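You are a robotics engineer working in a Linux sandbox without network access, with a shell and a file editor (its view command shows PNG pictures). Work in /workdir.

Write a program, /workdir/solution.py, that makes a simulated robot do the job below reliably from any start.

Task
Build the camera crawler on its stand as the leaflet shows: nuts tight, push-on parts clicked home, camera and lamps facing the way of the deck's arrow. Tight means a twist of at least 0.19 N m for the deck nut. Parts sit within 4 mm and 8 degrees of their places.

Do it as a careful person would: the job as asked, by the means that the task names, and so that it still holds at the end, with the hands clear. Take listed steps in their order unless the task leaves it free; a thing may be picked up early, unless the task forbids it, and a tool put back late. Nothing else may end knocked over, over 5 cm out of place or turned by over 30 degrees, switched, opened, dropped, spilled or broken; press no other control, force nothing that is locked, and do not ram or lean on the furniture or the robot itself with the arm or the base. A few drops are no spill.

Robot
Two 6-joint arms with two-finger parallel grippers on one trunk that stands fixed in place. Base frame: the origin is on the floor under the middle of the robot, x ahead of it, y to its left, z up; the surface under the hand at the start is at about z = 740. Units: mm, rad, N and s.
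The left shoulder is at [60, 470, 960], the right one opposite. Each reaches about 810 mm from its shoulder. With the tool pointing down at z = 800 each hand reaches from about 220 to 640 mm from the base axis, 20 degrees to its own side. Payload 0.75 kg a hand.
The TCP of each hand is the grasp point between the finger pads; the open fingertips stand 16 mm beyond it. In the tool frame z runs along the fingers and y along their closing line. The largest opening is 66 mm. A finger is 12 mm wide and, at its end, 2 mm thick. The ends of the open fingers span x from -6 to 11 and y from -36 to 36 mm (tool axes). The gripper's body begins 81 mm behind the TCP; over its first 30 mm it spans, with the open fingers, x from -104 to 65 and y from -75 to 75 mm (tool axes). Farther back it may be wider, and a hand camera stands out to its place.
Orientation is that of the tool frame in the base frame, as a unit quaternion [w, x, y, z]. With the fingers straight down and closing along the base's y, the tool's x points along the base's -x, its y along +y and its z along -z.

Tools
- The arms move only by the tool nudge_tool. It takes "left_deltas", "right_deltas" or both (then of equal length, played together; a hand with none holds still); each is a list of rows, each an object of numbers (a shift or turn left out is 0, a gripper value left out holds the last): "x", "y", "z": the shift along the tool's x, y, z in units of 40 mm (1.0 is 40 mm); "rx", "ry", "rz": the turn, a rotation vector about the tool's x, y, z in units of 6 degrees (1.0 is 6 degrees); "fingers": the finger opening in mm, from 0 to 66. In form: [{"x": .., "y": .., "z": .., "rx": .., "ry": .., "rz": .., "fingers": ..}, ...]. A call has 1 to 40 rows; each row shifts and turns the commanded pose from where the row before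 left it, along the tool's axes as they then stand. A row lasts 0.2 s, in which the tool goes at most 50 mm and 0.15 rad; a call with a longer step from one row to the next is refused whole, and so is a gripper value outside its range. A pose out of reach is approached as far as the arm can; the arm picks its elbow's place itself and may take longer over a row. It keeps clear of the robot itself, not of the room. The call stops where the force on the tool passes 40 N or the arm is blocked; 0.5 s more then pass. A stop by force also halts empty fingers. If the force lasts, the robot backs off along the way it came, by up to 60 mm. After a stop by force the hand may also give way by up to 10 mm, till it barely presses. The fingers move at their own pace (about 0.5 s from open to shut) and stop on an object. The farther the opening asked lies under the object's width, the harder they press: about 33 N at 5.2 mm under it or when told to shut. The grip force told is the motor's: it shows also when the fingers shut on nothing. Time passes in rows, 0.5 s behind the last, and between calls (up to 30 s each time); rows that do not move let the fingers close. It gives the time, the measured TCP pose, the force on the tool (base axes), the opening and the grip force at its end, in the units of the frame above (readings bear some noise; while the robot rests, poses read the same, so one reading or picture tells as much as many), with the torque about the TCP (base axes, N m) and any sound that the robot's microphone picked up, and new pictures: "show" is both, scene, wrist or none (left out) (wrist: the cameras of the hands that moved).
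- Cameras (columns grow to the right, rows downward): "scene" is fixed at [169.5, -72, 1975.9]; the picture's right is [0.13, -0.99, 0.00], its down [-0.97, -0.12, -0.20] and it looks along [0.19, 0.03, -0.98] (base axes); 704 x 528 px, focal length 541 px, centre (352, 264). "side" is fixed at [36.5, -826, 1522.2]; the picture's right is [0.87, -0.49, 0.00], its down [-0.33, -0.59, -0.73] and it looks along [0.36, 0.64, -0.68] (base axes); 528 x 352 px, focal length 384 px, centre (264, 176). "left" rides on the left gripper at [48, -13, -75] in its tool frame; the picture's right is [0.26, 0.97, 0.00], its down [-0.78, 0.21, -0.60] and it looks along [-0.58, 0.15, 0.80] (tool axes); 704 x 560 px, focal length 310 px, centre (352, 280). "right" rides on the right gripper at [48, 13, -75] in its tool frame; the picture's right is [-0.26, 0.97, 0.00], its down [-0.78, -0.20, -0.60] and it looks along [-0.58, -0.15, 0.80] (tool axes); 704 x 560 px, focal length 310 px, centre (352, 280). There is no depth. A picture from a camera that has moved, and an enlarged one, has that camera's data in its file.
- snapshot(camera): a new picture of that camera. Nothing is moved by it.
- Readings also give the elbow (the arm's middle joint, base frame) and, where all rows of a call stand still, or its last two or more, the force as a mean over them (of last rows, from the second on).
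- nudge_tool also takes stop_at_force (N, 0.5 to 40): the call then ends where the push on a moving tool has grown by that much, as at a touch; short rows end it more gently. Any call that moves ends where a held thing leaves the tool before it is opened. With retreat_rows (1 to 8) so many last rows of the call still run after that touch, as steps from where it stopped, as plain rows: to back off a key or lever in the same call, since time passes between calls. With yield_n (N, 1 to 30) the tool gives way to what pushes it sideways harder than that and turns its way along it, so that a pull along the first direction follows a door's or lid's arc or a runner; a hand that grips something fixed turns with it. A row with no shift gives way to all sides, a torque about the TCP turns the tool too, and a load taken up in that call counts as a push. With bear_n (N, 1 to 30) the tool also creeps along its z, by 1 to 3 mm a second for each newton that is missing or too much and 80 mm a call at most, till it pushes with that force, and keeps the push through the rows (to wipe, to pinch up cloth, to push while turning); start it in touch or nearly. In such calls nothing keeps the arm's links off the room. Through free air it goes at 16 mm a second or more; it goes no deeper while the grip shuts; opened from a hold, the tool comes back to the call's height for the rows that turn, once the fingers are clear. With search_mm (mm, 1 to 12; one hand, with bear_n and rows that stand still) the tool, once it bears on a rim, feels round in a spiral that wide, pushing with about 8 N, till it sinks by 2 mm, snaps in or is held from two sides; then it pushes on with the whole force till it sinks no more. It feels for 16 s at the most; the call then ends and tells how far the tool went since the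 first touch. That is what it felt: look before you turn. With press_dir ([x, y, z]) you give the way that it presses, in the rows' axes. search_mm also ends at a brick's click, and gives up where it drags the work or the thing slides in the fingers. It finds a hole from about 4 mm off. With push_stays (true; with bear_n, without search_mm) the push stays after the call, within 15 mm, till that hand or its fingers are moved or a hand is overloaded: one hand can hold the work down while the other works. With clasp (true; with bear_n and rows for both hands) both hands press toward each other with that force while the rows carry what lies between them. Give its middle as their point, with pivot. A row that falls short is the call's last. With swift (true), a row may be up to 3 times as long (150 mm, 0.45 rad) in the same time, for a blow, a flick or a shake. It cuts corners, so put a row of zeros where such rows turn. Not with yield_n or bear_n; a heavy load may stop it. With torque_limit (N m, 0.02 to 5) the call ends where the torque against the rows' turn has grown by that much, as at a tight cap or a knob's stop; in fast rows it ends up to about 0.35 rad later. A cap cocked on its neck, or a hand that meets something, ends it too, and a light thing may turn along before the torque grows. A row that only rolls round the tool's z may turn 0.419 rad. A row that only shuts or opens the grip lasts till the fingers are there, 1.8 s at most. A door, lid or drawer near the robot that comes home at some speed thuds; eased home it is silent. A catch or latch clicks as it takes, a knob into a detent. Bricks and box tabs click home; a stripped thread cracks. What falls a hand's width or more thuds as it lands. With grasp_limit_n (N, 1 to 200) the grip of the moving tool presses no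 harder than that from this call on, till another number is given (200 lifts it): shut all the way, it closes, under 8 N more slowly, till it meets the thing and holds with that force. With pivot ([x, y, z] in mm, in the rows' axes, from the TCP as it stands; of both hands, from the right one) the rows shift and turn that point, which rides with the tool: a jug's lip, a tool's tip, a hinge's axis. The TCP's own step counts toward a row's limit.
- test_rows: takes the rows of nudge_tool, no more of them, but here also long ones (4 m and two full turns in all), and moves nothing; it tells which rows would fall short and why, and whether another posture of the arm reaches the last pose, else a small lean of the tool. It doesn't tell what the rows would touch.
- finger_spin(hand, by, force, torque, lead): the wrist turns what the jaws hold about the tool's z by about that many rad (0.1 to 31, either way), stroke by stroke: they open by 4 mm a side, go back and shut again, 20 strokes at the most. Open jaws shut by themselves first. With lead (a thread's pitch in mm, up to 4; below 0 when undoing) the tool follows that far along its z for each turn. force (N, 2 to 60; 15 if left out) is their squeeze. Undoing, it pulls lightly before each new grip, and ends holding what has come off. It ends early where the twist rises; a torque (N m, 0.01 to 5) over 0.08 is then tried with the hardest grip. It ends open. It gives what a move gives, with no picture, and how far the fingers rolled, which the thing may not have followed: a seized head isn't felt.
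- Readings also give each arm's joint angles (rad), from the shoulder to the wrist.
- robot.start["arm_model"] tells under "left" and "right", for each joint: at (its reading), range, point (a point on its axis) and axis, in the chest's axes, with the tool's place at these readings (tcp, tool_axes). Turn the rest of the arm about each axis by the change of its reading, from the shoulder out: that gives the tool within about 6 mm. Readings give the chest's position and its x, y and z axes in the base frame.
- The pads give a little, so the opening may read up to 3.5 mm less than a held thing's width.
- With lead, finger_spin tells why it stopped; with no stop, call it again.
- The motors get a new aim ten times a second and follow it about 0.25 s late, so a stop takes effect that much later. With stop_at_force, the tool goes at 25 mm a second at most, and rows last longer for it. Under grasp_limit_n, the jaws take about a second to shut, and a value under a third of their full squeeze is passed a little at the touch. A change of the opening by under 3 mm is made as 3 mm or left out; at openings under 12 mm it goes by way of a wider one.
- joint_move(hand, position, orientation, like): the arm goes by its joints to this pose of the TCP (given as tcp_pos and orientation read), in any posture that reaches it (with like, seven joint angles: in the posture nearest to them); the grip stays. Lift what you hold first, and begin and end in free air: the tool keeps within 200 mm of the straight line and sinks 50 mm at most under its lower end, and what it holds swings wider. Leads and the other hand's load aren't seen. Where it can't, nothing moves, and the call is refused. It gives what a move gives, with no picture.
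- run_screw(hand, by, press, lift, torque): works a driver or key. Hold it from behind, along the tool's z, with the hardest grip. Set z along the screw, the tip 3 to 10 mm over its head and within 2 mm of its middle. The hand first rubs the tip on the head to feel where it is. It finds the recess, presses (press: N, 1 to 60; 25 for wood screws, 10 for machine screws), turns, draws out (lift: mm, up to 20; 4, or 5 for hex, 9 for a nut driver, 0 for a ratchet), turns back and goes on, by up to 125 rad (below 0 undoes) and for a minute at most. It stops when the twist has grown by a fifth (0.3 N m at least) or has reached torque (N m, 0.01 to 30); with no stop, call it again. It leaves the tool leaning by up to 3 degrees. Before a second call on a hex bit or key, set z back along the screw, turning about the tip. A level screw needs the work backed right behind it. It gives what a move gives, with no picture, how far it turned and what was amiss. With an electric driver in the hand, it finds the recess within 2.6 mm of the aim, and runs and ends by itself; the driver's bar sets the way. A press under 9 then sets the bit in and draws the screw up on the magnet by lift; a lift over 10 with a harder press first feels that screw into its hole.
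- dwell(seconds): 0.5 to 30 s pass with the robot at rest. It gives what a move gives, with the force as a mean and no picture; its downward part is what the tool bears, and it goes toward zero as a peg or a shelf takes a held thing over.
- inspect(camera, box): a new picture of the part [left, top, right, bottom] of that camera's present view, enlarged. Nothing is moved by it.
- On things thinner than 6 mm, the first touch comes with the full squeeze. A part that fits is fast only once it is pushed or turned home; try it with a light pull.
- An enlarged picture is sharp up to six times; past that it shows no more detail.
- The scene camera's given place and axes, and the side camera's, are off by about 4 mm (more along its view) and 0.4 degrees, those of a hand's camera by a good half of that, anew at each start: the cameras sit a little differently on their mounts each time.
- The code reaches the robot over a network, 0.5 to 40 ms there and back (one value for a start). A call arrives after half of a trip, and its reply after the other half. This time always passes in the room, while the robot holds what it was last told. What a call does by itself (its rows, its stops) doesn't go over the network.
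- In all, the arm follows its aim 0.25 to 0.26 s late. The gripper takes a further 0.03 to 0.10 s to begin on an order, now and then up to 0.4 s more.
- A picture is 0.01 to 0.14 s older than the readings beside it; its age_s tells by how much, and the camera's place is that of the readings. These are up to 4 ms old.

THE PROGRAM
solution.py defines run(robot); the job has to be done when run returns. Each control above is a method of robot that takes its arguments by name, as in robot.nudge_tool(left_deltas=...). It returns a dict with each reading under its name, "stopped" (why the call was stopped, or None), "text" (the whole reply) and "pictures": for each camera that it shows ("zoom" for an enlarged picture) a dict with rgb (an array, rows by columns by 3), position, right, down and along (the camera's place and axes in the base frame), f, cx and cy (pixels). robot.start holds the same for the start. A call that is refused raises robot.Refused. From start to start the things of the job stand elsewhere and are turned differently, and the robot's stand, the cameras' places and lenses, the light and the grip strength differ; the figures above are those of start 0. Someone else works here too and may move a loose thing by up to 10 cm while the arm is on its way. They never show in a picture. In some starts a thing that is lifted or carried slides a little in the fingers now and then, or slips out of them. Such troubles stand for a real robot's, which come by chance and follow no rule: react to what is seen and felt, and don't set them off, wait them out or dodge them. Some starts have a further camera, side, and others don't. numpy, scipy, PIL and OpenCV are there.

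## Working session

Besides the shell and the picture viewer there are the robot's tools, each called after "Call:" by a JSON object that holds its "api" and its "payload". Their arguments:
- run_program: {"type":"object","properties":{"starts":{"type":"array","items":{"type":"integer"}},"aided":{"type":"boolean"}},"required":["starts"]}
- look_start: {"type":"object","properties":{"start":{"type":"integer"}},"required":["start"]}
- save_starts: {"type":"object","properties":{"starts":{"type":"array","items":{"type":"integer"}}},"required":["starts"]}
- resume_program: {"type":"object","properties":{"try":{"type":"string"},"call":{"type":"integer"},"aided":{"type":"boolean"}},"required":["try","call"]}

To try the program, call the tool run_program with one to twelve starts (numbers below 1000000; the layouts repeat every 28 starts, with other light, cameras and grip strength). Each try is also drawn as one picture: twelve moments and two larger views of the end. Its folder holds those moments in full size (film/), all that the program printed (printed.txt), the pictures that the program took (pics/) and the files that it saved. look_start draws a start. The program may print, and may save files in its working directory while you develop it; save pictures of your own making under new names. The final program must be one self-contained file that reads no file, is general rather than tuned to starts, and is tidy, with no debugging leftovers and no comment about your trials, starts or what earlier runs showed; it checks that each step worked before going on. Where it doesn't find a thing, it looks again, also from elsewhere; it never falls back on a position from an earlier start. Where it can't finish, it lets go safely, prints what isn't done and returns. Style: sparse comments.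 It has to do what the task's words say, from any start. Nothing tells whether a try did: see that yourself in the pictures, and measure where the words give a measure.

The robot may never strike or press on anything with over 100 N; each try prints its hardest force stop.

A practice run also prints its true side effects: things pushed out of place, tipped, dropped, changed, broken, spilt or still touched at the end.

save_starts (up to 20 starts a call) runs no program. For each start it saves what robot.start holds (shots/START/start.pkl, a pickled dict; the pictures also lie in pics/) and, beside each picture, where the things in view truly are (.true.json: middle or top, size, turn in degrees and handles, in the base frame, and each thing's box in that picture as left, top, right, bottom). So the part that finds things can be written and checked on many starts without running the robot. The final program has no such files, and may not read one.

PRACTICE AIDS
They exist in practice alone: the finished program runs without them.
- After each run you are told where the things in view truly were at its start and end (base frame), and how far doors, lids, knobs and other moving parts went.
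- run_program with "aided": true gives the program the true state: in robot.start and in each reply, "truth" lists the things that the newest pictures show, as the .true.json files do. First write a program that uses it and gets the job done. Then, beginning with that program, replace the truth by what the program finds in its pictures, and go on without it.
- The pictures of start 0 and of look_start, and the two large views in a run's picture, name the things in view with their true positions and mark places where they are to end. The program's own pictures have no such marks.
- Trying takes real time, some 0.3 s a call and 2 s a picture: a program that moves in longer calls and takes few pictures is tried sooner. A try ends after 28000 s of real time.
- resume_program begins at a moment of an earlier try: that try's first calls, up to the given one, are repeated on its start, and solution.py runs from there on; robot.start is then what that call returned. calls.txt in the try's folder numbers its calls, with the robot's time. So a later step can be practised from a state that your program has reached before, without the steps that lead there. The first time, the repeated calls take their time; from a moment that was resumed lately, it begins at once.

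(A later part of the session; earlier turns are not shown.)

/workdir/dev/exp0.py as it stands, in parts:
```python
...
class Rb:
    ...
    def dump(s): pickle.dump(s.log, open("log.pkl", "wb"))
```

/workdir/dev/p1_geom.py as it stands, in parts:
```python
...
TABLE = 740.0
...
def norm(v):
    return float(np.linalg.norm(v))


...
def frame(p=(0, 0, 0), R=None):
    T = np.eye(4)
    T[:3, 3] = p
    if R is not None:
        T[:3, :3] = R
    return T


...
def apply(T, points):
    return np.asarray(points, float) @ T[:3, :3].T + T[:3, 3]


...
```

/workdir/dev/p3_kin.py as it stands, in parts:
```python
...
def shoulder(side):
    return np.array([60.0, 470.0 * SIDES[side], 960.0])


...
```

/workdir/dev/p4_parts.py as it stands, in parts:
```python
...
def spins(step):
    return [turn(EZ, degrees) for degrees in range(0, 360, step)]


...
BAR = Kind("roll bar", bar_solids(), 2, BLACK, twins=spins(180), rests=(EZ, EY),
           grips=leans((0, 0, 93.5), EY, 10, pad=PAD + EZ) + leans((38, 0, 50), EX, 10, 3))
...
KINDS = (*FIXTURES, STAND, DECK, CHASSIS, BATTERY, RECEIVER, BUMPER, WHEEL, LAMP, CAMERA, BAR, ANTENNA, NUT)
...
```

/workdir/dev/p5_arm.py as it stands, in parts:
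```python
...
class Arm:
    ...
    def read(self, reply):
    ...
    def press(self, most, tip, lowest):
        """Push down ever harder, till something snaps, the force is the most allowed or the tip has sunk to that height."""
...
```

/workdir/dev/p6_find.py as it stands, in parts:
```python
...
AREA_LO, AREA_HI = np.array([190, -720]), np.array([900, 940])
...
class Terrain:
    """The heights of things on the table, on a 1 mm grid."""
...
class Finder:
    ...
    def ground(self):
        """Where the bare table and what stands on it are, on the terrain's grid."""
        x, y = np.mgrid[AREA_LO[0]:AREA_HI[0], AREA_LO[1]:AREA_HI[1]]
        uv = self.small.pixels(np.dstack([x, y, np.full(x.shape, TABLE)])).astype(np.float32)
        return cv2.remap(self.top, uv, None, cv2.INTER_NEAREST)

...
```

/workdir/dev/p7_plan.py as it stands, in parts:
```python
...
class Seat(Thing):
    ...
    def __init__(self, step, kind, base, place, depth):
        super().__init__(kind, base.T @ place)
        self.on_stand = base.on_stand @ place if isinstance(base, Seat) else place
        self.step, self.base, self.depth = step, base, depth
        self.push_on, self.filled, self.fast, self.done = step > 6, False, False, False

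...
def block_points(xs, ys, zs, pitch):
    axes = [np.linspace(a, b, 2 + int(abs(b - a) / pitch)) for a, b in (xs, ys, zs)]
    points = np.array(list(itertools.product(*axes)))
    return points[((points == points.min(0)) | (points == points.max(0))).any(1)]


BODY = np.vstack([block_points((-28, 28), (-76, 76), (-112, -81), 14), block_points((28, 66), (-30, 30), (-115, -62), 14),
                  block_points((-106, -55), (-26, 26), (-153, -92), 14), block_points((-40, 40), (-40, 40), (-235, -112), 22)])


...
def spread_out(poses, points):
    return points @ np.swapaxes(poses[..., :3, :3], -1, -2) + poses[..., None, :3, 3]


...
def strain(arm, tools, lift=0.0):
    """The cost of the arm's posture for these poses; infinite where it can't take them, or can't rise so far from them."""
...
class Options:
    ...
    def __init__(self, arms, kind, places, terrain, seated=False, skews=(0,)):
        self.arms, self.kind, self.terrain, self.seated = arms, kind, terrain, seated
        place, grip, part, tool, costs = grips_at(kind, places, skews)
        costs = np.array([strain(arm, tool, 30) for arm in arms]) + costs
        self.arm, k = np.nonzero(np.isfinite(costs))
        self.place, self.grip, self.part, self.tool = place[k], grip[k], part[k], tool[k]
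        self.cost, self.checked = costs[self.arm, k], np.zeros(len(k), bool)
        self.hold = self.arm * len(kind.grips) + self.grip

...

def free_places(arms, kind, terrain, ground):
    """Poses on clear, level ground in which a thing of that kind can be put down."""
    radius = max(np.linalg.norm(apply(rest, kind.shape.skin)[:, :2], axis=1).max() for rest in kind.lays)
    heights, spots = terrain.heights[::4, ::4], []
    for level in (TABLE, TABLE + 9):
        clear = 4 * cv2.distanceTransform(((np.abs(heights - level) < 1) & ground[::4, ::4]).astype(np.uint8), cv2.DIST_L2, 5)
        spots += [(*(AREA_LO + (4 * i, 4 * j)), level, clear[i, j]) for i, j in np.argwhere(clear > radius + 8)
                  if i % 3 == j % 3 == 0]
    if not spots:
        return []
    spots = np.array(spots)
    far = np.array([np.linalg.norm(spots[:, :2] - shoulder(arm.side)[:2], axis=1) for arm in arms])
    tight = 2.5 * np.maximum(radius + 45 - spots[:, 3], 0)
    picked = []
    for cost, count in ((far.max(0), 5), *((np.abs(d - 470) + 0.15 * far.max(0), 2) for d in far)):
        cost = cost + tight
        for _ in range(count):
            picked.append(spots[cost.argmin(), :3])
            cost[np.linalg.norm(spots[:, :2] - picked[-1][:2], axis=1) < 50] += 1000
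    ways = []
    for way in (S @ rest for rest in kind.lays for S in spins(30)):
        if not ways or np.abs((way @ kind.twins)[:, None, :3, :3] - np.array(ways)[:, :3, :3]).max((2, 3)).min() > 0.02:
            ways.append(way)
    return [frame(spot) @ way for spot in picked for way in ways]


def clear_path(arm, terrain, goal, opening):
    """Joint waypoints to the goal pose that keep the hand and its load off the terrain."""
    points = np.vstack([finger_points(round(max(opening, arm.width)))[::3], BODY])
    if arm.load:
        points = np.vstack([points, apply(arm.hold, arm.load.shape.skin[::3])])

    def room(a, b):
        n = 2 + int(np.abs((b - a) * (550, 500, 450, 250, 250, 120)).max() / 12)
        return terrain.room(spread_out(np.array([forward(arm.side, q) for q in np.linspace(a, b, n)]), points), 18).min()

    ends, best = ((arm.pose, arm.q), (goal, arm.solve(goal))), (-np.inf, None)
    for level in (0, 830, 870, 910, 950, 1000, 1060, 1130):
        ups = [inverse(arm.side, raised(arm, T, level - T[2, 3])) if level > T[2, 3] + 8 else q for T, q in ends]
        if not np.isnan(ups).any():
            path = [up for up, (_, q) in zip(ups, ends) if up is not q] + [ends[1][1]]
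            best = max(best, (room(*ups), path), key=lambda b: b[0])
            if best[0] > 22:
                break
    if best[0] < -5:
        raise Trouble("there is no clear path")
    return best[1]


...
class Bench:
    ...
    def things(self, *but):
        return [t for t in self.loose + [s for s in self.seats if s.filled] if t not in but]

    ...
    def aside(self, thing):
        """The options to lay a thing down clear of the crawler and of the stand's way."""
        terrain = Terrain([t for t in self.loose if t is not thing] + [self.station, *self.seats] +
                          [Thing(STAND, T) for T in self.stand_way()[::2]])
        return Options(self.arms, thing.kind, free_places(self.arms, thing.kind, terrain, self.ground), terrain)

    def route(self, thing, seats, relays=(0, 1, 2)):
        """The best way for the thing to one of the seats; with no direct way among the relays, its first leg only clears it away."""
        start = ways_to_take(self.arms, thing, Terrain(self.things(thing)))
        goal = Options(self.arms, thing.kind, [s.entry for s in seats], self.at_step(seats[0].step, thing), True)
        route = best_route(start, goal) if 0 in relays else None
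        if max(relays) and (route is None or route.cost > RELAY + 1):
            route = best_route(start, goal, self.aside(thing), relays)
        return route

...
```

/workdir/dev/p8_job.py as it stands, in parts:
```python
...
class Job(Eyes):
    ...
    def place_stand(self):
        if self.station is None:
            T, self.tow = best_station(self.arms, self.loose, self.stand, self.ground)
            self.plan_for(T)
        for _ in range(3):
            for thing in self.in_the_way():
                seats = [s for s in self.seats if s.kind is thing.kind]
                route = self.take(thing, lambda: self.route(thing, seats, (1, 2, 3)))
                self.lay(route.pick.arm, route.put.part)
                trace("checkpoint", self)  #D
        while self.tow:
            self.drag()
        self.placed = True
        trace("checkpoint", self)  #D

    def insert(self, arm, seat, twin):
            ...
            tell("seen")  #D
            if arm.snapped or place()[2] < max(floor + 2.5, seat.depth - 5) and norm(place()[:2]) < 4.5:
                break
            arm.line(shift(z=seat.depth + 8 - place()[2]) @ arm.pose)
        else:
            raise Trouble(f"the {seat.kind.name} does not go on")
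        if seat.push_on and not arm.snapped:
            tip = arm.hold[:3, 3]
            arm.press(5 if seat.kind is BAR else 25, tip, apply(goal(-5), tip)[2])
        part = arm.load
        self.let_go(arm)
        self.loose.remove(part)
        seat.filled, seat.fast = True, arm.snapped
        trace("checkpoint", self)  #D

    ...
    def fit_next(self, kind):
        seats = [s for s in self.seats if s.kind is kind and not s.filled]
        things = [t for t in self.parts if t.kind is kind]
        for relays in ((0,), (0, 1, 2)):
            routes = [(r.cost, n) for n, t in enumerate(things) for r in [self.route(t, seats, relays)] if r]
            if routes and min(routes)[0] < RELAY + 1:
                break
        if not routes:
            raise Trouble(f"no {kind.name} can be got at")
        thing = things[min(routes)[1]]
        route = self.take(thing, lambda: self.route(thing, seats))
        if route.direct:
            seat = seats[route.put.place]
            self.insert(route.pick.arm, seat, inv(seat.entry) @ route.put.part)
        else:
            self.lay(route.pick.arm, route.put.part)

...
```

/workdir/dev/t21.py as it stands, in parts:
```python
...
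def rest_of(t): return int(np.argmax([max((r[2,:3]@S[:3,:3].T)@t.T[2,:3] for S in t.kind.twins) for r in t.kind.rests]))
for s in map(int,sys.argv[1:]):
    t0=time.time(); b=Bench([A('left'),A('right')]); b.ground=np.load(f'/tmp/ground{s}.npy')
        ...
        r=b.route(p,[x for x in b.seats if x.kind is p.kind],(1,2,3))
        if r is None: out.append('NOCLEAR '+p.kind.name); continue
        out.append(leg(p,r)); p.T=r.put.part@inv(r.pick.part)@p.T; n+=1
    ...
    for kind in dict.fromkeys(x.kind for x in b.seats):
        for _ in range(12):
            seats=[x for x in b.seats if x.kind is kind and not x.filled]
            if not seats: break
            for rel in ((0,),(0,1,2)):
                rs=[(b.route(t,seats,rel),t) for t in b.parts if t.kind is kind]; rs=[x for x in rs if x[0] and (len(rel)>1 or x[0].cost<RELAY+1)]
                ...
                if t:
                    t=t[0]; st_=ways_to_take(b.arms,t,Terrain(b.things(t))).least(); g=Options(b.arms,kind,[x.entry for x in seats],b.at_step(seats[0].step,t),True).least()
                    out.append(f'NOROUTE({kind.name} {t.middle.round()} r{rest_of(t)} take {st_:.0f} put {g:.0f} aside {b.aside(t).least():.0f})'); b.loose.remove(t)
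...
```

```bash
cd /workdir/dev; cat p1_geom.py p2_vision.py; cat lib.py
```

```text
import itertools
from collections import namedtuple
from functools import cached_property, lru_cache

import cv2
import numpy as np
from scipy.optimize import least_squares
from scipy.spatial import ConvexHull, cKDTree
from scipy.spatial.transform import Rotation

EX, EY, EZ = np.eye(3)
DEG = np.pi / 180
TABLE = 740.0


# ---------------------------------------------------------------- frames

def unit(v):
    v = np.asarray(v, float)
    return v / (np.linalg.norm(v, axis=-1, keepdims=True) + 1e-12)


def norm(v):
    return float(np.linalg.norm(v))


def rot(vector):
    return cv2.Rodrigues(np.asarray(vector, float))[0]


def rotvec(R):
    return Rotation.from_matrix(R[:3, :3]).as_rotvec()


def frame(p=(0, 0, 0), R=None):
    T = np.eye(4)
    T[:3, 3] = p
    if R is not None:
        T[:3, :3] = R
    return T


def shift(x=0.0, y=0.0, z=0.0):
    return frame((x, y, z))


def turn(axis, degrees):
    return frame(R=rot(np.asarray(axis) * degrees * DEG))


def inv(T):
    return frame(-T[:3, :3].T @ T[:3, 3], T[:3, :3].T)


def apply(T, points):
    return np.asarray(points, float) @ T[:3, :3].T + T[:3, 3]


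def moved(T, step):
    """T shifted by step[:3] and turned by step[3:] about its own origin, in the outer axes."""
    return frame(T[:3, 3] + step[:3], rot(step[3:]) @ T[:3, :3])


def gap(A, B):
    """The step that takes A to B."""
    return np.r_[B[:3, 3] - A[:3, 3], rotvec(B[:3, :3] @ A[:3, :3].T)]


def angle(a, b):
    return float(np.degrees(np.arccos(np.clip(unit(a) @ unit(b), -1, 1))))


def align(a, b):
    """The least turn that takes direction a to b."""
    return rot(unit(np.cross(a, b)) * angle(a, b) * DEG)


def heading(T):
    return float(np.degrees(np.arctan2(T[1, 0] - T[0, 1], T[0, 0] + T[1, 1])))


def skew(v):
    return np.array([[0, -v[2], v[1]], [v[2], 0, -v[0]], [-v[1], v[0], 0.0]])


# ---------------------------------------------------------------- solids

Solid = namedtuple("Solid", "planes corners paint axis radius rounding")


def hull(points, paint, rounding=0.0):
    points = np.asarray(points, float)
    faces = ConvexHull(points).equations
    planes = faces[np.unique(faces.round(5) + 0.0, axis=0, return_index=True)[1]]
    return Solid(planes, points, paint, None, 0.0, rounding)


def box(xs, ys, zs, paint, rounding=0.0):
    return hull(list(itertools.product(xs, ys, zs)), paint, rounding)


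def rod(a, b, radius, paint, rims=True):
    a, b = np.array(a, float), np.array(b, float)
    w = unit(b - a)
    u = unit(np.cross(w, EZ if abs(w[2]) < 0.9 else EX))
    corners = [c + radius * (i * u + j * np.cross(w, u)) for c in (a, b) for i in (-1, 1) for j in (-1, 1)]
    planes = np.array([np.r_[-w, w @ a], np.r_[w, -w @ b]])
    return Solid(planes, np.array(corners), paint, (a, b), radius, 0.0 if rims else 1.0)


def peg(x, y, zs, radius, paint):
    return rod((x, y, zs[0]), (x, y, zs[1]), radius, paint)


def walls(x, y, inner, thick, zs, paint):
    (a, b), t = inner, thick
    return [box((x + s * a, x + s * (a + t)), (y - b - t, y + b + t), zs, paint) for s in (-1, 1)] + \
           [box((x - a, x + a), (y + s * b, y + s * (b + t)), zs, paint) for s in (-1, 1)]


def solid_edges(s, pitch):
    """Rows of point, tangent, two face normals, rounding and radius along the solid's edges."""
    def along(a, b, n1, n2, rounding, radius):
        t = (np.arange(n := max(2, round(norm(b - a) / pitch)))[:, None] + 0.5) / n
        return np.c_[a + t * (b - a), np.tile(np.r_[unit(b - a), n1, n2, rounding, radius], (n, 1))]

    rows = []
    if s.axis is None:
        on = np.abs(s.corners @ s.planes[:, :3].T + s.planes[:, 3]) < 1e-4
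        for i, j in itertools.combinations(range(len(s.corners)), 2):
            faces = np.flatnonzero(on[i] & on[j])
            if len(faces) == 2 and norm(s.corners[i] - s.corners[j]) > 1:
                rows.append(along(s.corners[i], s.corners[j], *s.planes[faces, :3], s.rounding, 0))
        return np.vstack(rows)
    a, b = s.axis
    w = unit(b - a)
    if norm(b - a) > 1:
        rows += [along(a, b, w, w, 0, side * s.radius) for side in (-1, 1)]
    if not s.rounding:
        n = max(12, round(2 * np.pi * s.radius / pitch))
        u, t = unit(s.corners[2] - s.corners[0]), np.arange(n)[:, None] * 2 * np.pi / n
        out = np.cos(t) * u + np.sin(t) * np.cross(w, u)
        for c, cap in ((a, -w), (b, w)):
            rows.append(np.c_[c + s.radius * out, np.cross(w, out), out, np.tile(np.r_[cap, 0, 0], (n, 1))])
    return np.vstack(rows)


class Shape:
    """A union of convex solids, with sample points along its edges."""

    def __init__(self, solids, pitch=2.0):
        self.solids = solids
        self.planes = np.zeros((len(solids), max(len(s.planes) for s in solids), 4))
        self.planes[:, :, 3] = -1e6
        for i, s in enumerate(solids):
            self.planes[i, :len(s.planes)] = s.planes
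        self.lo = np.array([s.corners.min(0) for s in solids])
        self.hi = np.array([s.corners.max(0) for s in solids])
        pick = np.array(list(itertools.product((0, 1), repeat=3)), bool)
        self.corners = np.where(pick, self.hi[:, None], self.lo[:, None])
        self.middle = (self.lo.min(0) + self.hi.max(0)) / 2
        self.reach = norm(self.hi.max(0) - self.middle)
        self.radius = np.array([s.radius for s in solids])
        self.base = np.array([s.axis[0] if s.axis else EZ for s in solids])
        self.axis = np.array([unit(s.axis[1] - s.axis[0]) if s.axis else EZ for s in solids])
        self.paint = np.array([s.paint for s in solids])
        edges = np.vstack([solid_edges(s, pitch) for s in solids])
        both, first, second = (self.distance(edges[:, :3] + 0.02 * (i * edges[:, 6:9] + j * edges[:, 9:12])) > 0
                               for i, j in ((1, 1), (1, -1), (-1, 1)))
        tube = edges[:, 13] != 0
        hollow = ~tube & ~both & (first ^ second)
        edges[hollow & first, 9:12] *= -1
        edges[hollow & second, 6:9] *= -1
        edges[hollow, 12] = 0
        self.edges = edges[tube | hollow | (both & first & second)]
        lines = edges[edges[:, 13] > 0]
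        across = unit(np.cross(lines[:, 3:6], (0.01, 1, 0.01))) * lines[:, 13:]
        diagonals = [np.linspace(a, b, int(norm(b - a) / 6)) for s in solids if s.axis is None
                     for a, b in itertools.combinations(s.corners, 2) if norm(b - a) > 120]
        self.skin = np.vstack([edges[~tube & both, :3], *diagonals] +
                              [lines[:, :3] + s * d for s in (-1, 1) for d in (across, np.cross(across, lines[:, 3:6]))])

    def distance(self, points):
        """A lower bound of each point's distance from the shape; below zero inside."""
        d = (np.einsum("nc,mkc->nmk", points, self.planes[:, :, :3], optimize=True) + self.planes[:, :, 3]).max(2)
        tube = self.radius > 0
        if tube.any():
            off = np.linalg.norm(np.cross(points[:, None] - self.base[tube], self.axis[tube]), axis=2)
            d[:, tube] = np.maximum(d[:, tube], off - self.radius[tube])
        return d.min(1)

    def cast(self, T, rays):
        """Depth, paint and normal where rays (z = 1) from a camera meet the shape, which stands at T before it."""
        depth, paint, normal = np.full(len(rays), np.inf), np.full(len(rays), -1), np.zeros((len(rays), 3))
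        c = apply(T, self.corners)
        uv = c[..., :2] / np.maximum(c[..., 2:], 0.5)
        lo, hi = uv.min(1), uv.max(1)
        near = (rays[:, :1] >= lo[:, 0]) & (rays[:, :1] <= hi[:, 0]) & (rays[:, 1:2] >= lo[:, 1]) & (rays[:, 1:2] <= hi[:, 1])
        i, j = np.nonzero(near & (c[..., 2].max(1) > 1))
        if not len(i):
            return depth, paint, normal
        eye, d = inv(T)[:3, 3], rays[i] @ T[:3, :3]
        slope = np.einsum("nkc,nc->nk", self.planes[j, :, :3], d) + 1e-12
        t = -(self.planes[..., :3] @ eye + self.planes[..., 3])[j] / slope
        enter = np.where(slope < 0, t, -np.inf)
        face = enter.argmax(1)
        t0, t1, n = enter.max(1), np.where(slope > 0, t, np.inf).min(1), self.planes[j, face, :3]
        k = np.flatnonzero(self.radius[j] > 0)
        if len(k):
            w, o = self.axis[j[k]], eye - self.base[j[k]]
            o, e = o - w * (o * w).sum(1)[:, None], d[k] - w * (d[k] * w).sum(1)[:, None]
            a, b = (e * e).sum(1) + 1e-12, (o * e).sum(1)
            disc = b * b - a * ((o * o).sum(1) - self.radius[j[k]] ** 2)
            root = np.sqrt(np.abs(disc))
            first = np.where(disc > 0, (-b - root) / a, 1e9)
            n[k] = np.where((first > t0[k])[:, None], unit(o + first[:, None] * e), n[k])
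            t0[k], t1[k] = np.maximum(t0[k], first), np.minimum(t1[k], (-b + root) / a)
        hit = np.flatnonzero((t0 < t1) & (t0 > 1))
        hit = hit[np.argsort(-t0[hit], kind="stable")]
        depth[i[hit]], paint[i[hit]], normal[i[hit]] = t0[hit], self.paint[j[hit]], n[hit] @ T[:3, :3].T
        return depth, paint, normal


# ---------------------------------------------------------------- pictures

ORANGE, RED, YELLOW, GREEN, MOSS, BLUE, WOOD, SLATE, BLACK, WHITE, METAL, FINGER, ANY = range(13)
COLOURS = np.array([(215, 125, 68), (165, 47, 45), (200, 158, 40), (72, 145, 88), (75, 110, 95), (80, 112, 190),
                    (180, 158, 120), (72, 74, 81), (38, 38, 40), (210, 209, 207), (150, 151, 157), (25, 25, 25),
                    (140, 140, 140)], np.float32)
TABLE_GREY = np.array([150, 155, 162], np.float32)
TOLERANCE = np.array([0.3, 0.36, 0.28, 0.26, 0.2, 0.3, 0.2, 0.22, 0.26, 0.2, 0.4, 0.3, 9], np.float32)
TINT = np.array([[0.707, -0.707, 0], [0.408, 0.408, -0.816]], np.float32).T


def tint(rgb):
    return rgb @ TINT / (rgb.mean(-1, keepdims=True) + 12)


TINTS = tint(COLOURS)


class View:
    """A picture with its camera; T is the camera's pose (x right, y down, z along)."""

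    def __init__(self, rgb, f, cx, cy, T):
        self.rgb, self.f, self.centre, self.T = rgb, f, np.array([cx, cy]), T
        self.size, self.hidden = np.array(rgb.shape[1::-1]), []

    @classmethod
    def of(cls, picture, gains=1.0):
        u, _, vt = np.linalg.svd(np.array([picture[k] for k in ("right", "down", "along")], float).T)
        return cls(picture["rgb"], picture["f"], picture["cx"], picture["cy"], frame(picture["position"], u @ vt)).tinted(gains)

    def tinted(self, gains):
        self.rgb = np.clip(self.rgb * np.float32(gains) + 0.5, 0, 255).astype(np.uint8)
        self.__dict__.pop("smooth", None)
        return self

    @cached_property
    def smooth(self):
        return cv2.GaussianBlur(cv2.cvtColor(self.rgb, cv2.COLOR_RGB2RGBA).astype(np.float32), (0, 0), 0.7)

    def cut(self, point, mm):
        """The part of the view within so many mm of that point."""
        uv, r = self.pixels(point), mm / self.grain(point)
        lo = np.clip(uv - r, 0, self.size - 8).astype(int)
        hi = np.clip(uv + r, lo + 8, self.size).astype(int)
        return View(self.rgb[lo[1]:hi[1], lo[0]:hi[0]], self.f, *(self.centre - lo), self.T)

    def rays(self, uv):
        uv = np.asarray(uv, float)
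        return np.concatenate([(uv - self.centre) / self.f, np.ones_like(uv[..., :1])], -1)

    def render(self, things):
        """The paint that each pixel shows of these (shape, pose) pairs."""
        paints = np.full(self.rgb.shape[:2], ANY)
        depths = np.full(paints.shape, np.inf)
        for shape, T in things:
            uv = self.pixels(apply(T, shape.corners.reshape(-1, 3)))
            (u0, v0), (u1, v1) = (np.clip(a, 0, self.size).astype(int) for a in (uv.min(0), uv.max(0) + 1))
            v, u = np.mgrid[v0:v1, u0:u1].reshape(2, -1)
            depth, paint, _ = shape.cast(inv(self.T) @ T, self.rays(np.c_[u, v] + 0.5))
            k = depth < depths[v, u]
            depths[v[k], u[k]], paints[v[k], u[k]] = depth[k], paint[k]
        return paints

    def shrunk(self, k):
        if k < 1.25:
            return self
        rgb = cv2.resize(self.rgb, None, fx=1 / k, fy=1 / k, interpolation=cv2.INTER_AREA)
        view = View(rgb, self.f / k, *(self.centre / k), self.T)
        view.hidden = self.hidden
        return view

    def pixels(self, points):
        c = apply(inv(self.T), points)
        return self.centre + self.f * c[..., :2] / np.maximum(c[..., 2:], 1)

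    def grain(self, point):
        """Millimetres a pixel at that point."""
        return max(apply(inv(self.T), point)[2], 20) / self.f

    def shows(self, point, margin=0):
        uv = self.pixels(point)
        return ((uv > margin) & (uv < self.size - margin)).all(-1)

    def on_level(self, uv, z):
        d = self.rays(uv) @ self.T[:3, :3].T
        return self.T[:3, 3] + d * (z - self.T[2, 3]) / d[..., 2:]

    def sample(self, uv):
        flat = (uv - 0.5).astype(np.float32).reshape(len(uv), -1, 2)
        out = cv2.remap(self.smooth, flat, None, cv2.INTER_LINEAR, borderMode=cv2.BORDER_REPLICATE)
        return out[..., :3].reshape(*uv.shape[:-1], 3)


def cast(things, eye, rays):
    """Depth, paint and normal of the nearest of (shape, pose) pairs along each ray of a camera at eye."""
    depth, paint, normal = np.full(len(rays), 1e4), np.full(len(rays), ANY), np.tile(eye[2, :3], (len(rays), 1))
    if len(rays):
        lo, hi, back = rays.min(0)[:2], rays.max(0)[:2], inv(eye)
        for shape, T in things:
            T = back @ T
            c = apply(T, shape.middle)
            if c[2] > 1.5 * shape.reach:
                uv = c[:2] / c[2]
                if norm(uv - np.clip(uv, lo, hi)) > shape.reach * (1 + norm(uv)) / (c[2] - shape.reach):
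                    continue
            d, p, n = shape.cast(T, rays)
            k = d < depth
            depth[k], paint[k], normal[k] = d[k], p[k], n[k]
    return depth, paint, normal


Outline = namedtuple("Outline", "points across paints shades weight")


def crests(edges, eye):
    """Where the edge points appear from eye: round edges and tubes show their outermost line."""
    sight = unit(eye - edges[:, :3])
    side = unit(np.cross(edges[:, 3:6], sight))
    n1, n2, rounding, radius = edges[:, 6:9], edges[:, 9:12], edges[:, 12:13], edges[:, 13:]
    facing = 1 * ((n1 * sight).sum(1) > 0) + ((n2 * sight).sum(1) > 0)
    facing[radius[:, 0] != 0] = 1
    out = np.where(radius != 0, side * np.sign(radius), unit(n1 + n2))
    sharp = edges[:, :3] + side * radius
    crest = np.where((facing == 1)[:, None], side * np.sign((side * out).sum(1))[:, None], out)
    return sharp + rounding * (crest - n1 - n2), sharp + 0.06 * out, side, facing, np.abs((edges[:, 3:6] * sight).sum(1))


def outline(view, shape, T, others=(), most=900):
    """The shape's edge points that the view should show, with the paint and brightness on either side."""
    C = inv(view.T) @ T
    points, outside, side, facing, lean = crests(shape.edges, inv(C)[:3, 3])
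    c = apply(C, outside)
    k = np.flatnonzero((facing > 0) & (c[:, 2] > 15) & (lean < 0.97) & view.shows(apply(T, points), 4))
    k = k[np.unique(np.linspace(0, len(k) - 1, min(len(k), 2 * most)).astype(int))] if len(k) else k
    things = [(shape, T), *others]
    k = k[cast(things, view.T, c[k] / c[k, 2:])[0] > c[k, 2] - 0.8]
    across = unit((side[k] @ C[:3, :3].T)[:, :2])
    rays, step = c[k] / c[k, 2:], np.c_[across, np.zeros(len(k))] * 1.3 / view.f
    depth, paints, normals = (a.reshape(2, len(k), *a.shape[1:]) for a in cast(things, view.T, np.r_[rays - step, rays + step]))
    glancing = np.abs((normals * unit(rays)).sum(-1)) < 0.25
    paints = np.where(glancing & (paints == BLUE), ANY, paints)
    crease = (normals[0] * normals[1]).sum(1) < 0.85
    jump = np.abs(depth[0] - depth[1]) > 4 + 8 * c[k, 2] / view.f
    weight = np.where(paints[0] != paints[1], 1.0, np.where(crease, 0.6, 0.3 * jump))
    weight *= np.where((facing[k] == 2) & (shape.edges[k, 12] > 0), 0.4, 1) * (paints != FINGER).all(0)
    weight *= np.sqrt(1 - lean[k] ** 2)
    shades = COLOURS.mean(1)[paints] * (0.68 + 0.32 * normals @ view.T[2, :3])
    keep = weight > 0
    return Outline(points[k][keep], across[keep], paints.T[keep], shades.T[keep], weight[keep])


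def likeness(line, a, b):
    """From 0 to 1: how much the colours a and b, on the two sides of each edge point, look like that edge."""
    la, lb = a.mean(-1), b.mean(-1)
    ta, tb = tint(a), tint(b)
    step = (lb - la) / (0.5 * (la + lb) + 20)
    contrast = np.sqrt(step ** 2 + 2 * ((tb - ta) ** 2).sum(-1))
    score = contrast ** 2 / (contrast ** 2 + 0.1 ** 2)

    def match(t, paint):
        own = TINTS[paint][:, None]
        own = own * np.clip((t * own).sum(-1) / ((own * own).sum(-1) + 1e-6), 0.75, 1)[..., None]
        return np.exp(-0.5 * (((t - own) ** 2).sum(-1) / TOLERANCE[paint][:, None] ** 2) ** 2)

    pa, pb = line.paints.T
    for own, other, t in ((pa, pb, ta), (pb, pa, tb)):
        score *= 0.06 + 0.94 * match(t, own)
        score *= 1 - 0.85 * ((own != other) & (other <= BLUE))[:, None] * match(t, other) * (1 - match(t, own) * (own != ANY)[:, None])
    expected = np.log(line.shades[:, 1] / line.shades[:, 0])
    shiny, vivid = (line.paints == METAL).any(1), (line.paints <= BLUE).any(1) & (pa != pb)
    sure = np.clip((np.abs(expected) - np.where(shiny | vivid, 0.8, 0.2)) * 3, 0, 0.9)
    return score * (1 - sure[:, None] * (step * np.sign(expected)[:, None] < 0)), contrast


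def edge_choices(view, line, T, span):
    """For each edge point the three best edges across it: their offsets in pixels and their likeness."""
    uv = view.pixels(apply(T, line.points))
    t = np.arange(-span - 2, span + 3.0)
    along = line.across[:, ::-1] * (1, -1)
    at = uv[:, None] + t[:, None] * line.across[:, None]
    strip = sum(view.sample(at + s * along[:, None]) for s in (-1.2, 0, 1.2)) / 3
    slope = np.linalg.norm(strip[:, 2:] - strip[:, :-2], axis=2)
    left, mid, right = slope[:, :-2], slope[:, 1:-1], slope[:, 2:]
    score = likeness(line, strip[:, :-4], strip[:, 4:])[0] * ((mid >= left) & (mid > right))
    offset = t[2:-2] + np.clip(0.5 * (left - right) / np.minimum(left - 2 * mid + right, -1e-6), -0.5, 0.5)
    best = np.argsort(-score, axis=1)[:, :3]
    return (uv * line.across).sum(1)[:, None] + np.take_along_axis(offset, best, 1), np.take_along_axis(score, best, 1)


def best_shift(view, line, T, span):
    """The shift in pixels at which the outline fits best, and how well."""
    k = np.unique(np.linspace(0, len(line.weight) - 1, 160).astype(int))
    line = Outline(*(a[k] for a in line))
    steps = np.array([s for s in itertools.product(range(-span, span + 1), repeat=2) if norm(s) <= span + 0.5], float)
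    at = view.pixels(apply(T, line.points))[:, None] + steps
    score = line.weight @ likeness(line, *(view.sample(at + s * line.across[:, None]) for s in (-1.1, 1.1)))[0]
    score /= line.weight.sum()
    best = np.argmax(score * (1 - 0.15 * (steps ** 2).sum(1) / span ** 2))
    return steps[best], float(score[best])


def spread(mm, degrees):
    """Information matrix of a pose known to so many mm and degrees (one value each, or one per axis)."""
    return np.diag(1 / np.r_[np.ones(3) * mm, np.ones(3) * degrees * DEG] ** 2)


Fit = namedtuple("Fit", "T score count info")


def fit(views, shape, T, prior, others=(), spans=(6, 3, 2), start=None):
    """Refine the pose by the shape's edges in the views; prior is the information that T itself carries."""
    guess, T = T, T if start is None else start
    score, count, info = 0.0, 0.0, prior
    for span in spans:
        seen = []
        for view in views:
            line = outline(view, shape, T, others(view) if callable(others) else others)
            if len(line.weight) > 3:
                seen.append((view, line, *edge_choices(view, line, T, span)))
        if not seen:
            return Fit(T, 0.0, 0.0, prior)
        for width in np.geomspace(span * 0.7, max(span * 0.25, 0.6), 4):
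            info, pull, hits, count = prior.copy(), prior @ gap(T, guess), 0.0, 0.0
            for view, line, places, scores in seen:
                world = apply(T, line.points)
                c = apply(inv(view.T), world)
                misses = places - (view.pixels(world) * line.across).sum(1)[:, None]
                odds = scores * np.exp(-0.5 * (misses / width) ** 2)
                pick = odds.argmax(1)[:, None]
                miss, w = np.take_along_axis(misses, pick, 1)[:, 0], odds.max(1) * line.weight
                g = np.c_[line.across, -(line.across * c[:, :2]).sum(1) / c[:, 2]] * view.f / c[:, 2:] @ view.T[:3, :3].T
                J = np.c_[g, np.cross(world - T[:3, 3], g)]
                trust = w / (1 + len(w) / 150) / (width ** 2 + (0.25 / view.grain(T[:3, 3])) ** 2)
                info += J.T @ (J * trust[:, None])
                pull += J.T @ (miss * trust)
                slack = max(1.0, 0.5 / view.grain(T[:3, 3]))
                hits += line.weight @ (scores * np.exp(-0.5 * (misses / slack) ** 2)).max(1)
                count += line.weight.sum()
            T = moved(T, np.linalg.solve(info, pull))
            score = hits / count
    return Fit(T, float(score), float(count), info)


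def seek(view, shape, T, prior, others, mm, turns=(0,), depths=(0,)):
    """Like fit, from a guess that may be so many mm off; turns and depths are further guesses along the line of sight."""
    middle = apply(T, shape.middle)
    view = view.cut(middle, 1.5 * shape.reach + 2 * mm + 10)
    fine, sight = view.grain(middle), unit(middle - view.T[:3, 3])
    rough = view.shrunk(mm / 11 / fine)
    grain, best = rough.grain(middle), Fit(T, 0.0, 0.0, prior)
    for degrees, depth in itertools.product(turns, depths):
        start = frame(middle + sight * depth, rot(sight * degrees * DEG)) @ shift(*-middle) @ T
        line = outline(rough, shape, start, others)
        if len(line.weight) > 7:
            step = best_shift(rough, line, start, int(np.ceil(mm / grain)))[0]
            start = moved(start, np.r_[rough.T[:3, :2] @ step * grain, 0, 0, 0])
            best = max(best, fit([rough], shape, T, prior, others, (4, 3), start), key=lambda f: f.score)
    while best.count and grain > 1.2 * fine:
        grain = max(grain / 2.5, fine)
        best = fit([view.shrunk(grain / fine)], shape, T, prior, others, (5, 3), best.T)
    return best


def white_balance(view):
    """Gains that give the table its usual grey."""
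    x, y = np.mgrid[330:680:5, -450:700:5].reshape(2, -1)
    points = np.c_[x, y, np.full(len(x), TABLE)]
    points = points[view.shows(points, 3)]
    if len(points) < 200:
        return np.ones(3)
    rgb = view.sample(view.pixels(points))
    rgb = rgb[np.linalg.norm(tint(rgb) - tint(TABLE_GREY), axis=1) < 0.17]
    if len(rgb) < 100:
        return np.ones(3)
    level = rgb.mean(1)
    return TABLE_GREY / np.median(rgb[level > 0.6 * np.percentile(level, 85)], axis=0)


def mosaic(whole, tiles):
    """One large view made of enlarged pictures from the same camera."""
    k = tiles[0].f / whole.f
    rgb = cv2.resize(whole.rgb, None, fx=k, fy=k, interpolation=cv2.INTER_LINEAR)
    for tile in tiles:
        a = tiles[0].f / tile.f
        M = np.c_[np.eye(2) * a, k * whole.centre - 0.5 - a * (tile.centre - 0.5)]
        where = cv2.warpAffine(np.full(tile.rgb.shape[:2], 255, np.uint8), M, rgb.shape[1::-1]) == 255
        part = cv2.warpAffine(tile.rgb, M, rgb.shape[1::-1], flags=cv2.INTER_CUBIC, borderMode=cv2.BORDER_REPLICATE)[where]
        rgb[where] = np.clip(part * (rgb[where].mean(0) / part.mean(0)), 0, 255)
    return View(rgb, whole.f * k, *(whole.centre * k), whole.T)
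from util import *
import time,pickle,sys
def trace(*a): pass
def use(*ps):
    for p in ps: f=glob.glob(f'/workdir/dev/p{p}_*.py')[0]; exec(compile(open(f).read(),f,'exec'),globals())
use(*sorted(os.path.basename(f)[1] for f in glob.glob('/workdir/dev/p[1-9]_*.py')))
NAME={'work stand':STAND,'crawler chassis':CHASSIS,'crawler deck':DECK,'drive wheel unit':WHEEL,'battery pack':BATTERY,'crawler bumper':BUMPER,'radio receiver':RECEIVER,'mast camera':CAMERA,'deck nut':NUT,'roll bar':BAR}
def scene(s):
    d=sorted(glob.glob(f'/workdir/runs/*_start{s}/truth.json'))[0][:-11]; w=load(d+'/pics/002_scene.png'); g=white_balance(View.of(w))
    tiles=[View.of(load(f)) for f in sorted(glob.glob(d+'/pics/*zoom.png'))]
    return mosaic(View.of(w,g),[t for t in tiles if abs(t.f/tiles[0].f-1)<.01]),json.load(open(d+'/truth.json'))
def pic(v): return dict(rgb=v.rgb,f=v.f,cx=v.centre[0],cy=v.centre[1],position=v.T[:3,3],right=v.T[:3,0],down=v.T[:3,1],along=v.T[:3,2])
def draw(view,shape,T,others=(),pad=14,size=300,text=None):
    line=outline(view,shape,T,others,3000); uv=view.pixels(apply(T,line.points))
    if not len(uv): return np.zeros((10,10,3),np.uint8)
    lo=np.maximum(uv.min(0)-pad,0).astype(int); hi=np.minimum(uv.max(0)+pad,view.size).astype(int); k=size/max(hi-lo)
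    im=cv2.resize(view.rgb[lo[1]:hi[1],lo[0]:hi[0]],None,fx=k,fy=k,interpolation=cv2.INTER_CUBIC)
    im=(255*(np.arange(256)/255)**0.8).astype(np.uint8)[im]
    for p in (uv-lo)*k-0.5: cv2.circle(im,tuple((p*16).astype(int)),10,(255,0,255),-1,cv2.LINE_AA,4)
    if text: cv2.putText(im,text,(2,12),0,.42,(0,0,255),1)
    return im
class A:
    def __init__(s,side): s.side=side; s.offsets=np.zeros(6)
def found(s):
    th=[Thing(KINDS[k],T) for k,T in pickle.load(open(f'/tmp/found{s}.pkl','rb'))]
    d=sorted(glob.glob(f'/workdir/runs/*_start{s}/truth.json'))[0][:-11]; eye=np.array(json.load(open(d+'/pics/002_scene.json'))['position'])
    ter=Terrain([t for t in th if t.kind in FIXTURES])
    for t in th:
        if t.kind not in FIXTURES:
            T=settled(t.kind,t.T,ter,eye); t.flat=T is not None
            if t.flat: t.T=T
    return th
```

View /workdir/start0/pics/000_scene.png

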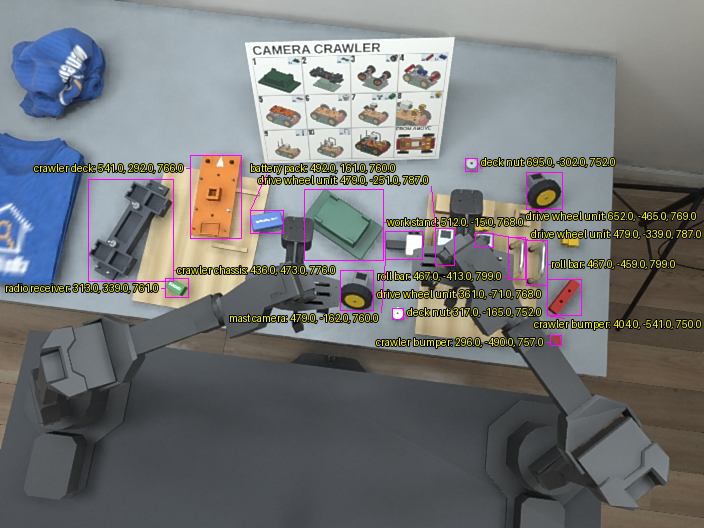

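```bash
cd /workdir/dev; mkdir -p old3; cp p[1-9]_*.py old3/
python3 - <<'E'
import re
s=open('p7_plan.py').read()
s=s.replace("= step > 6, False, False, False","= 6 < step < 10, False, False, False")
a=s.index("def free_places"); b=s.index("def clear_path")
s=s[:a]+'''def free_places(arms, kind, terrain, ground):
    """Poses on clear, level ground in which a thing of that kind can be put down: some for both arms, some roomy for each."""
    def clearance(free):
        return 4 * cv2.distanceTransform(free.astype(np.uint8), cv2.DIST_L2, 5)

    radius = max(np.linalg.norm(apply(rest, kind.shape.skin)[:, :2], axis=1).max() for rest in kind.lays)
    heights, spots = cv2.dilate(terrain.heights, np.ones((3, 3)))[::4, ::4], []
    for level in (TABLE, TABLE + 9):
        flat, roomy = clearance((np.abs(heights - level) < 1) & ground[::4, ::4]), clearance(heights < level + 10)
        spots += [(*(AREA_LO + (4 * i, 4 * j)), level, flat[i, j], roomy[i, j]) for i, j in np.argwhere(flat > radius + 6)
                  if i % 3 == j % 3 == 0]
    if not spots:
        return []
    spots, picked = np.array(spots), []
    far = np.array([np.linalg.norm(spots[:, :2] - shoulder(arm.side)[:2], axis=1) for arm in arms])
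    tight = 2 * np.maximum(radius + 20 - spots[:, 3], 0) + 2 * np.maximum(radius + 45 - spots[:, 4], 0)
    for cost, count in ((far.max(0), 7), *((np.abs(d - 450) + 0.1 * far.max(0) - np.minimum(spots[:, 4], 130), 4) for d in far)):
        cost = cost + tight
        for _ in range(count):
            picked.append(spots[cost.argmin(), :3])
            cost[np.linalg.norm(spots[:, :2] - picked[-1][:2], axis=1) < 60] += 1000
    ways = []
    for way in (S @ rest for rest in kind.lays for S in spins(30)):
        if not ways or np.abs((way @ kind.twins)[:, None, :3, :3] - np.array(ways)[:, :3, :3]).max((2, 3)).min() > 0.02:
            ways.append(way)
    return [frame(spot) @ way for spot in picked for way in ways]


'''+s[b:]
s=s.replace('''        costs = np.array([strain(arm, tool, 30) for arm in arms]) + costs
''','''        costs = np.array([strain(arm, tool, 30) for arm in arms]) + costs
        k = np.flatnonzero(np.isfinite(costs).any(0))
        costs[:, k[terrain.room(spread_out(tool[k], BODY_CORNERS), 9) <= 4]] = np.inf
''')
s=s.replace('''BODY = np.vstack([block_points((-28, 28), (-76, 76), (-112, -81), 14), block_points((28, 66), (-30, 30), (-115, -62), 14),
                  block_points((-106, -55), (-26, 26), (-153, -92), 14), block_points((-40, 40), (-40, 40), (-235, -112), 22)])
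''','''BLOCKS = (((-28, 28), (-76, 76), (-112, -81)), ((28, 66), (-30, 30), (-115, -62)),
          ((-106, -55), (-26, 26), (-153, -92)), ((-40, 40), (-40, 40), (-235, -112)))
BODY = np.vstack([block_points(*block, pitch) for block, pitch in zip(BLOCKS, (14, 14, 14, 22))])
BODY_CORNERS = np.vstack([block_points(*block, 55) for block in BLOCKS])
''')
s=s.replace("def route(self, thing, seats, relays=(0, 1, 2)):","def route(self, thing, seats, relays=range(5)):")
open('p7_plan.py','w').write(s)
s=open('p8_job.py').read()
s=s.replace("arm.press(5 if seat.kind is BAR else 25,","arm.press(25,").replace("for relays in ((0,), (0, 1, 2)):","for relays in ((0,), range(5)):").replace("self.route(thing, seats, (1, 2, 3))","self.route(thing, seats, range(1, 6))")
open('p8_job.py','w').write(s)
s=open('t21.py').read()
s=s.replace("(1,2,3)","range(1,6)").replace("((0,),(0,1,2))","((0,),range(5))").replace("range(12)","range(20)")
open('t21.py','w').write(s)
E
ls /tmp/found*.pkl | wc -l
(OMP_NUM_THREADS=1 python3 t21.py $(seq 0 2 27) > /tmp/planA.txt 2>&1 &) ; OMP_NUM_THREADS=1 timeout 560 python3 t21.py $(seq 1 2 27) > /tmp/planB.txt 2>&1; sleep 5
cat > pl.sh <<'E'
#!/bin/bash
sort -n /tmp/planA.txt /tmp/planB.txt | python3 -c "
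import sys,re
for l in sys.stdin:
    print(l.split('(')[0], *re.findall(r'NOROUTE\([^)]*\)|NOCLEAR \w+|MISSING \w+',l), l.split('|')[-1].strip())"
E
chmod +x pl.sh; ./pl.sh
```

```text
28
0: [505.  -6.] 63 -> [332. -39.] -5  25 legs 15s
1: [461.  38.] 2 -> [347. -52.] -178  23 legs 15s
2: [569. 165.] 95 -> [370.  66.] 65  NOROUTE(lamp [ 479. -368.  752.] r1 take 2 put 0 aside 0) 28 legs 17s
3: [527.  38.] 59 -> [321.  28.] 131  27 legs 16s
4: [517.  29.] 90 -> [394. -45.] -32  NOROUTE(lamp [600. -30. 752.] r2 take inf put 0 aside 0) 28 legs 19s
5: [527.  12.] 90 -> [410.  19.] 53  NOROUTE(mast camera [ 685. -415.  760.] r1 take 2 put 0 aside 0) 29 legs 26s
6: [504.  53.] 171 -> [385. -37.] -2  24 legs 16s
7: [530.  57.] 168 -> [386. -39.] -4  NOCLEAR bumper NOCLEAR bumper NOCLEAR bumper NOROUTE(bumper [575. -87. 750.] r0 take inf put 2 aside 0) 25 legs 18s
8: [527. 128.] 86 -> [389.  82.] 62  31 legs 18s
9: [511. 121.] 90 -> [390.  98.] 60  32 legs 24s
10: [565. 142.] 114 -> [389.  99.] 62  34 legs 24s
11: [560. 326.] 160 -> [530. 350.] -1  26 legs 19s
12: [520.  40.] -6 -> [322.  -9.] 85  26 legs 15s
13: [492.  57.] 45 -> [347. -16.] 2  25 legs 15s
14: [577. 259.] 167 -> [413. 288.] -40  27 legs 23s
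15: [577.  41.] 156 -> [394.  17.] 31  NOROUTE(lamp [ 462. -460.  752.] r1 take 2 put 0 aside 0) NOROUTE(lamp [494. -78. 752.] r1 take 2 put 0 aside 0) 26 legs 22s
16: [586.  -8.] 36 -> [408. -47.] -13  25 legs 16s
17: [530. 141.] 78 -> [337.  77.] 57  30 legs 21s
18: [494. 206.] 31 -> [353. 117.] 62  29 legs 23s
19: [500.  32.] 72 -> [393.  34.] 49  NOROUTE(lamp [ 430. -443.  752.] r1 take 2 put 0 aside 0) 26 legs 18s
20: [519. -25.] -1 -> [409. -49.] -16  28 legs 19s
21: [552. 109.] 166 -> [395.  60.] 38  32 legs 21s
22: [572. -81.] 50 -> [386. -68.] -62  25 legs 15s
23: [616. 164.] 172 -> [446.  58.] 56  NOROUTE(bumper [ 354. -142.  750.] r0 take 0 put 2 aside 0) NOROUTE(deck nut [658. -70. 761.] r0 take inf put 0 aside 0) NOROUTE(deck nut [ 680. -239.  762.] r0 take inf put 0 aside 0) NOROUTE(mast camera [ 474. -411.  760.] r1 take 1 put 0 aside 0) 22 legs 18s
24: [504. 157.] -1 -> [384.  72.] -1  28 legs 16s
25: [524. 137.] 23 -> [366.  36.] 180  NOROUTE(deck nut [849. 344. 752.] r1 take inf put 0 aside 0) 24 legs 13s
26: [551.  81.] 54 -> [394.  66.] 44  NOROUTE(bumper [ 333. -121.  758.] r0 take 1 put 2 aside 0) NOROUTE(mast camera [ 333. -191.  768.] r1 take 1 put 0 aside 0) 22 legs 19s
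27: [599. 149.] 87 -> [390.  63.] 61  30 legs 16s
```

```bash
cd /workdir/dev; python3 - <<'E'
s=open('t21.py').read()
s=s.replace("if r is None: out.append('NOCLEAR '+p.kind.name); continue","if r is None: out.append('NOCLEAR '+p.kind.name); dump(s,b,p); continue")
s=s.replace("t=t[0]; st_=","t=t[0]; dump(s,b,t); st_=")
s=s.replace("for s in map(int","""def dump(s,b,t):
    ter=Terrain(b.things()); im=cv2.applyColorMap(np.uint8(np.clip(np.sqrt((ter.heights-TABLE)/130),0,1)*255),cv2.COLORMAP_VIRIDIS); im[b.ground==0]//=2
    P=lambda p:(int(p[1]-AREA_LO[1]),int(p[0]-AREA_LO[0]))
    for a in b.arms: cv2.circle(im,P(shoulder(a.side)),590,(255,255,255),1)
    o=b.aside(t)
    for p in np.unique(np.round((o.part@np.r_[t.shape.middle,1])[:,:2]),axis=0): cv2.circle(im,P(p),5,(0,0,255),-1)
    cv2.circle(im,P(t.middle),30,(255,0,255),2); cv2.polylines(im,[np.array([P(p) for p in apply(b.station.T,[(125,78,0),(125,-78,0),(-125,-78,0),(-125,78,0)])])],True,(0,255,255))
    im=im[::-1,::-1][150:,240:].copy(); cv2.putText(im,f'{s} {t.kind.name}',(5,40),0,1.4,(255,255,255),2)
    cv2.imwrite(f'/tmp/gap{s}_{t.kind.name[:3]}.png',im)
    pickle.dump(dict(loose=[(KINDS.index(x.kind),x.T) for x in b.loose],i=b.loose.index(t),st=b.station.T,tow=b.tow,filled=[x.filled for x in b.seats]),open(f'/tmp/gap{s}_{t.kind.name[:3]}.pkl','wb'))
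for s in map(int""")
open('t21.py','w').write(s)
E
rm -f /tmp/gap*; export OMP_NUM_THREADS=1; (python3 t21.py 2 4 5 7 > /tmp/planA.txt &) ; python3 t21.py 15 19 23 26 > /tmp/planB.txt; sleep 8; ls /tmp/gap*.png
python3 - <<'E'
import cv2,glob,numpy as np
f=[f'/tmp/gap{x}.png' for x in '2_lam 4_lam 5_mas 7_bum 15_lam 23_bum 23_dec 26_bum'.split()]
im=[cv2.resize(cv2.imread(x),None,fx=.5,fy=.5,interpolation=cv2.INTER_AREA) for x in f]
cv2.imwrite('/workdir/pics/m.png',np.vstack([np.hstack(im[i:i+2]) for i in range(0,8,2)]))
E
```

```text
/tmp/gap15_lam.png
/tmp/gap19_lam.png
/tmp/gap23_bum.png
/tmp/gap23_dec.png
/tmp/gap23_mas.png
/tmp/gap26_bum.png
/tmp/gap26_mas.png
/tmp/gap2_lam.png
/tmp/gap4_lam.png
/tmp/gap5_mas.png
/tmp/gap7_bum.png
```

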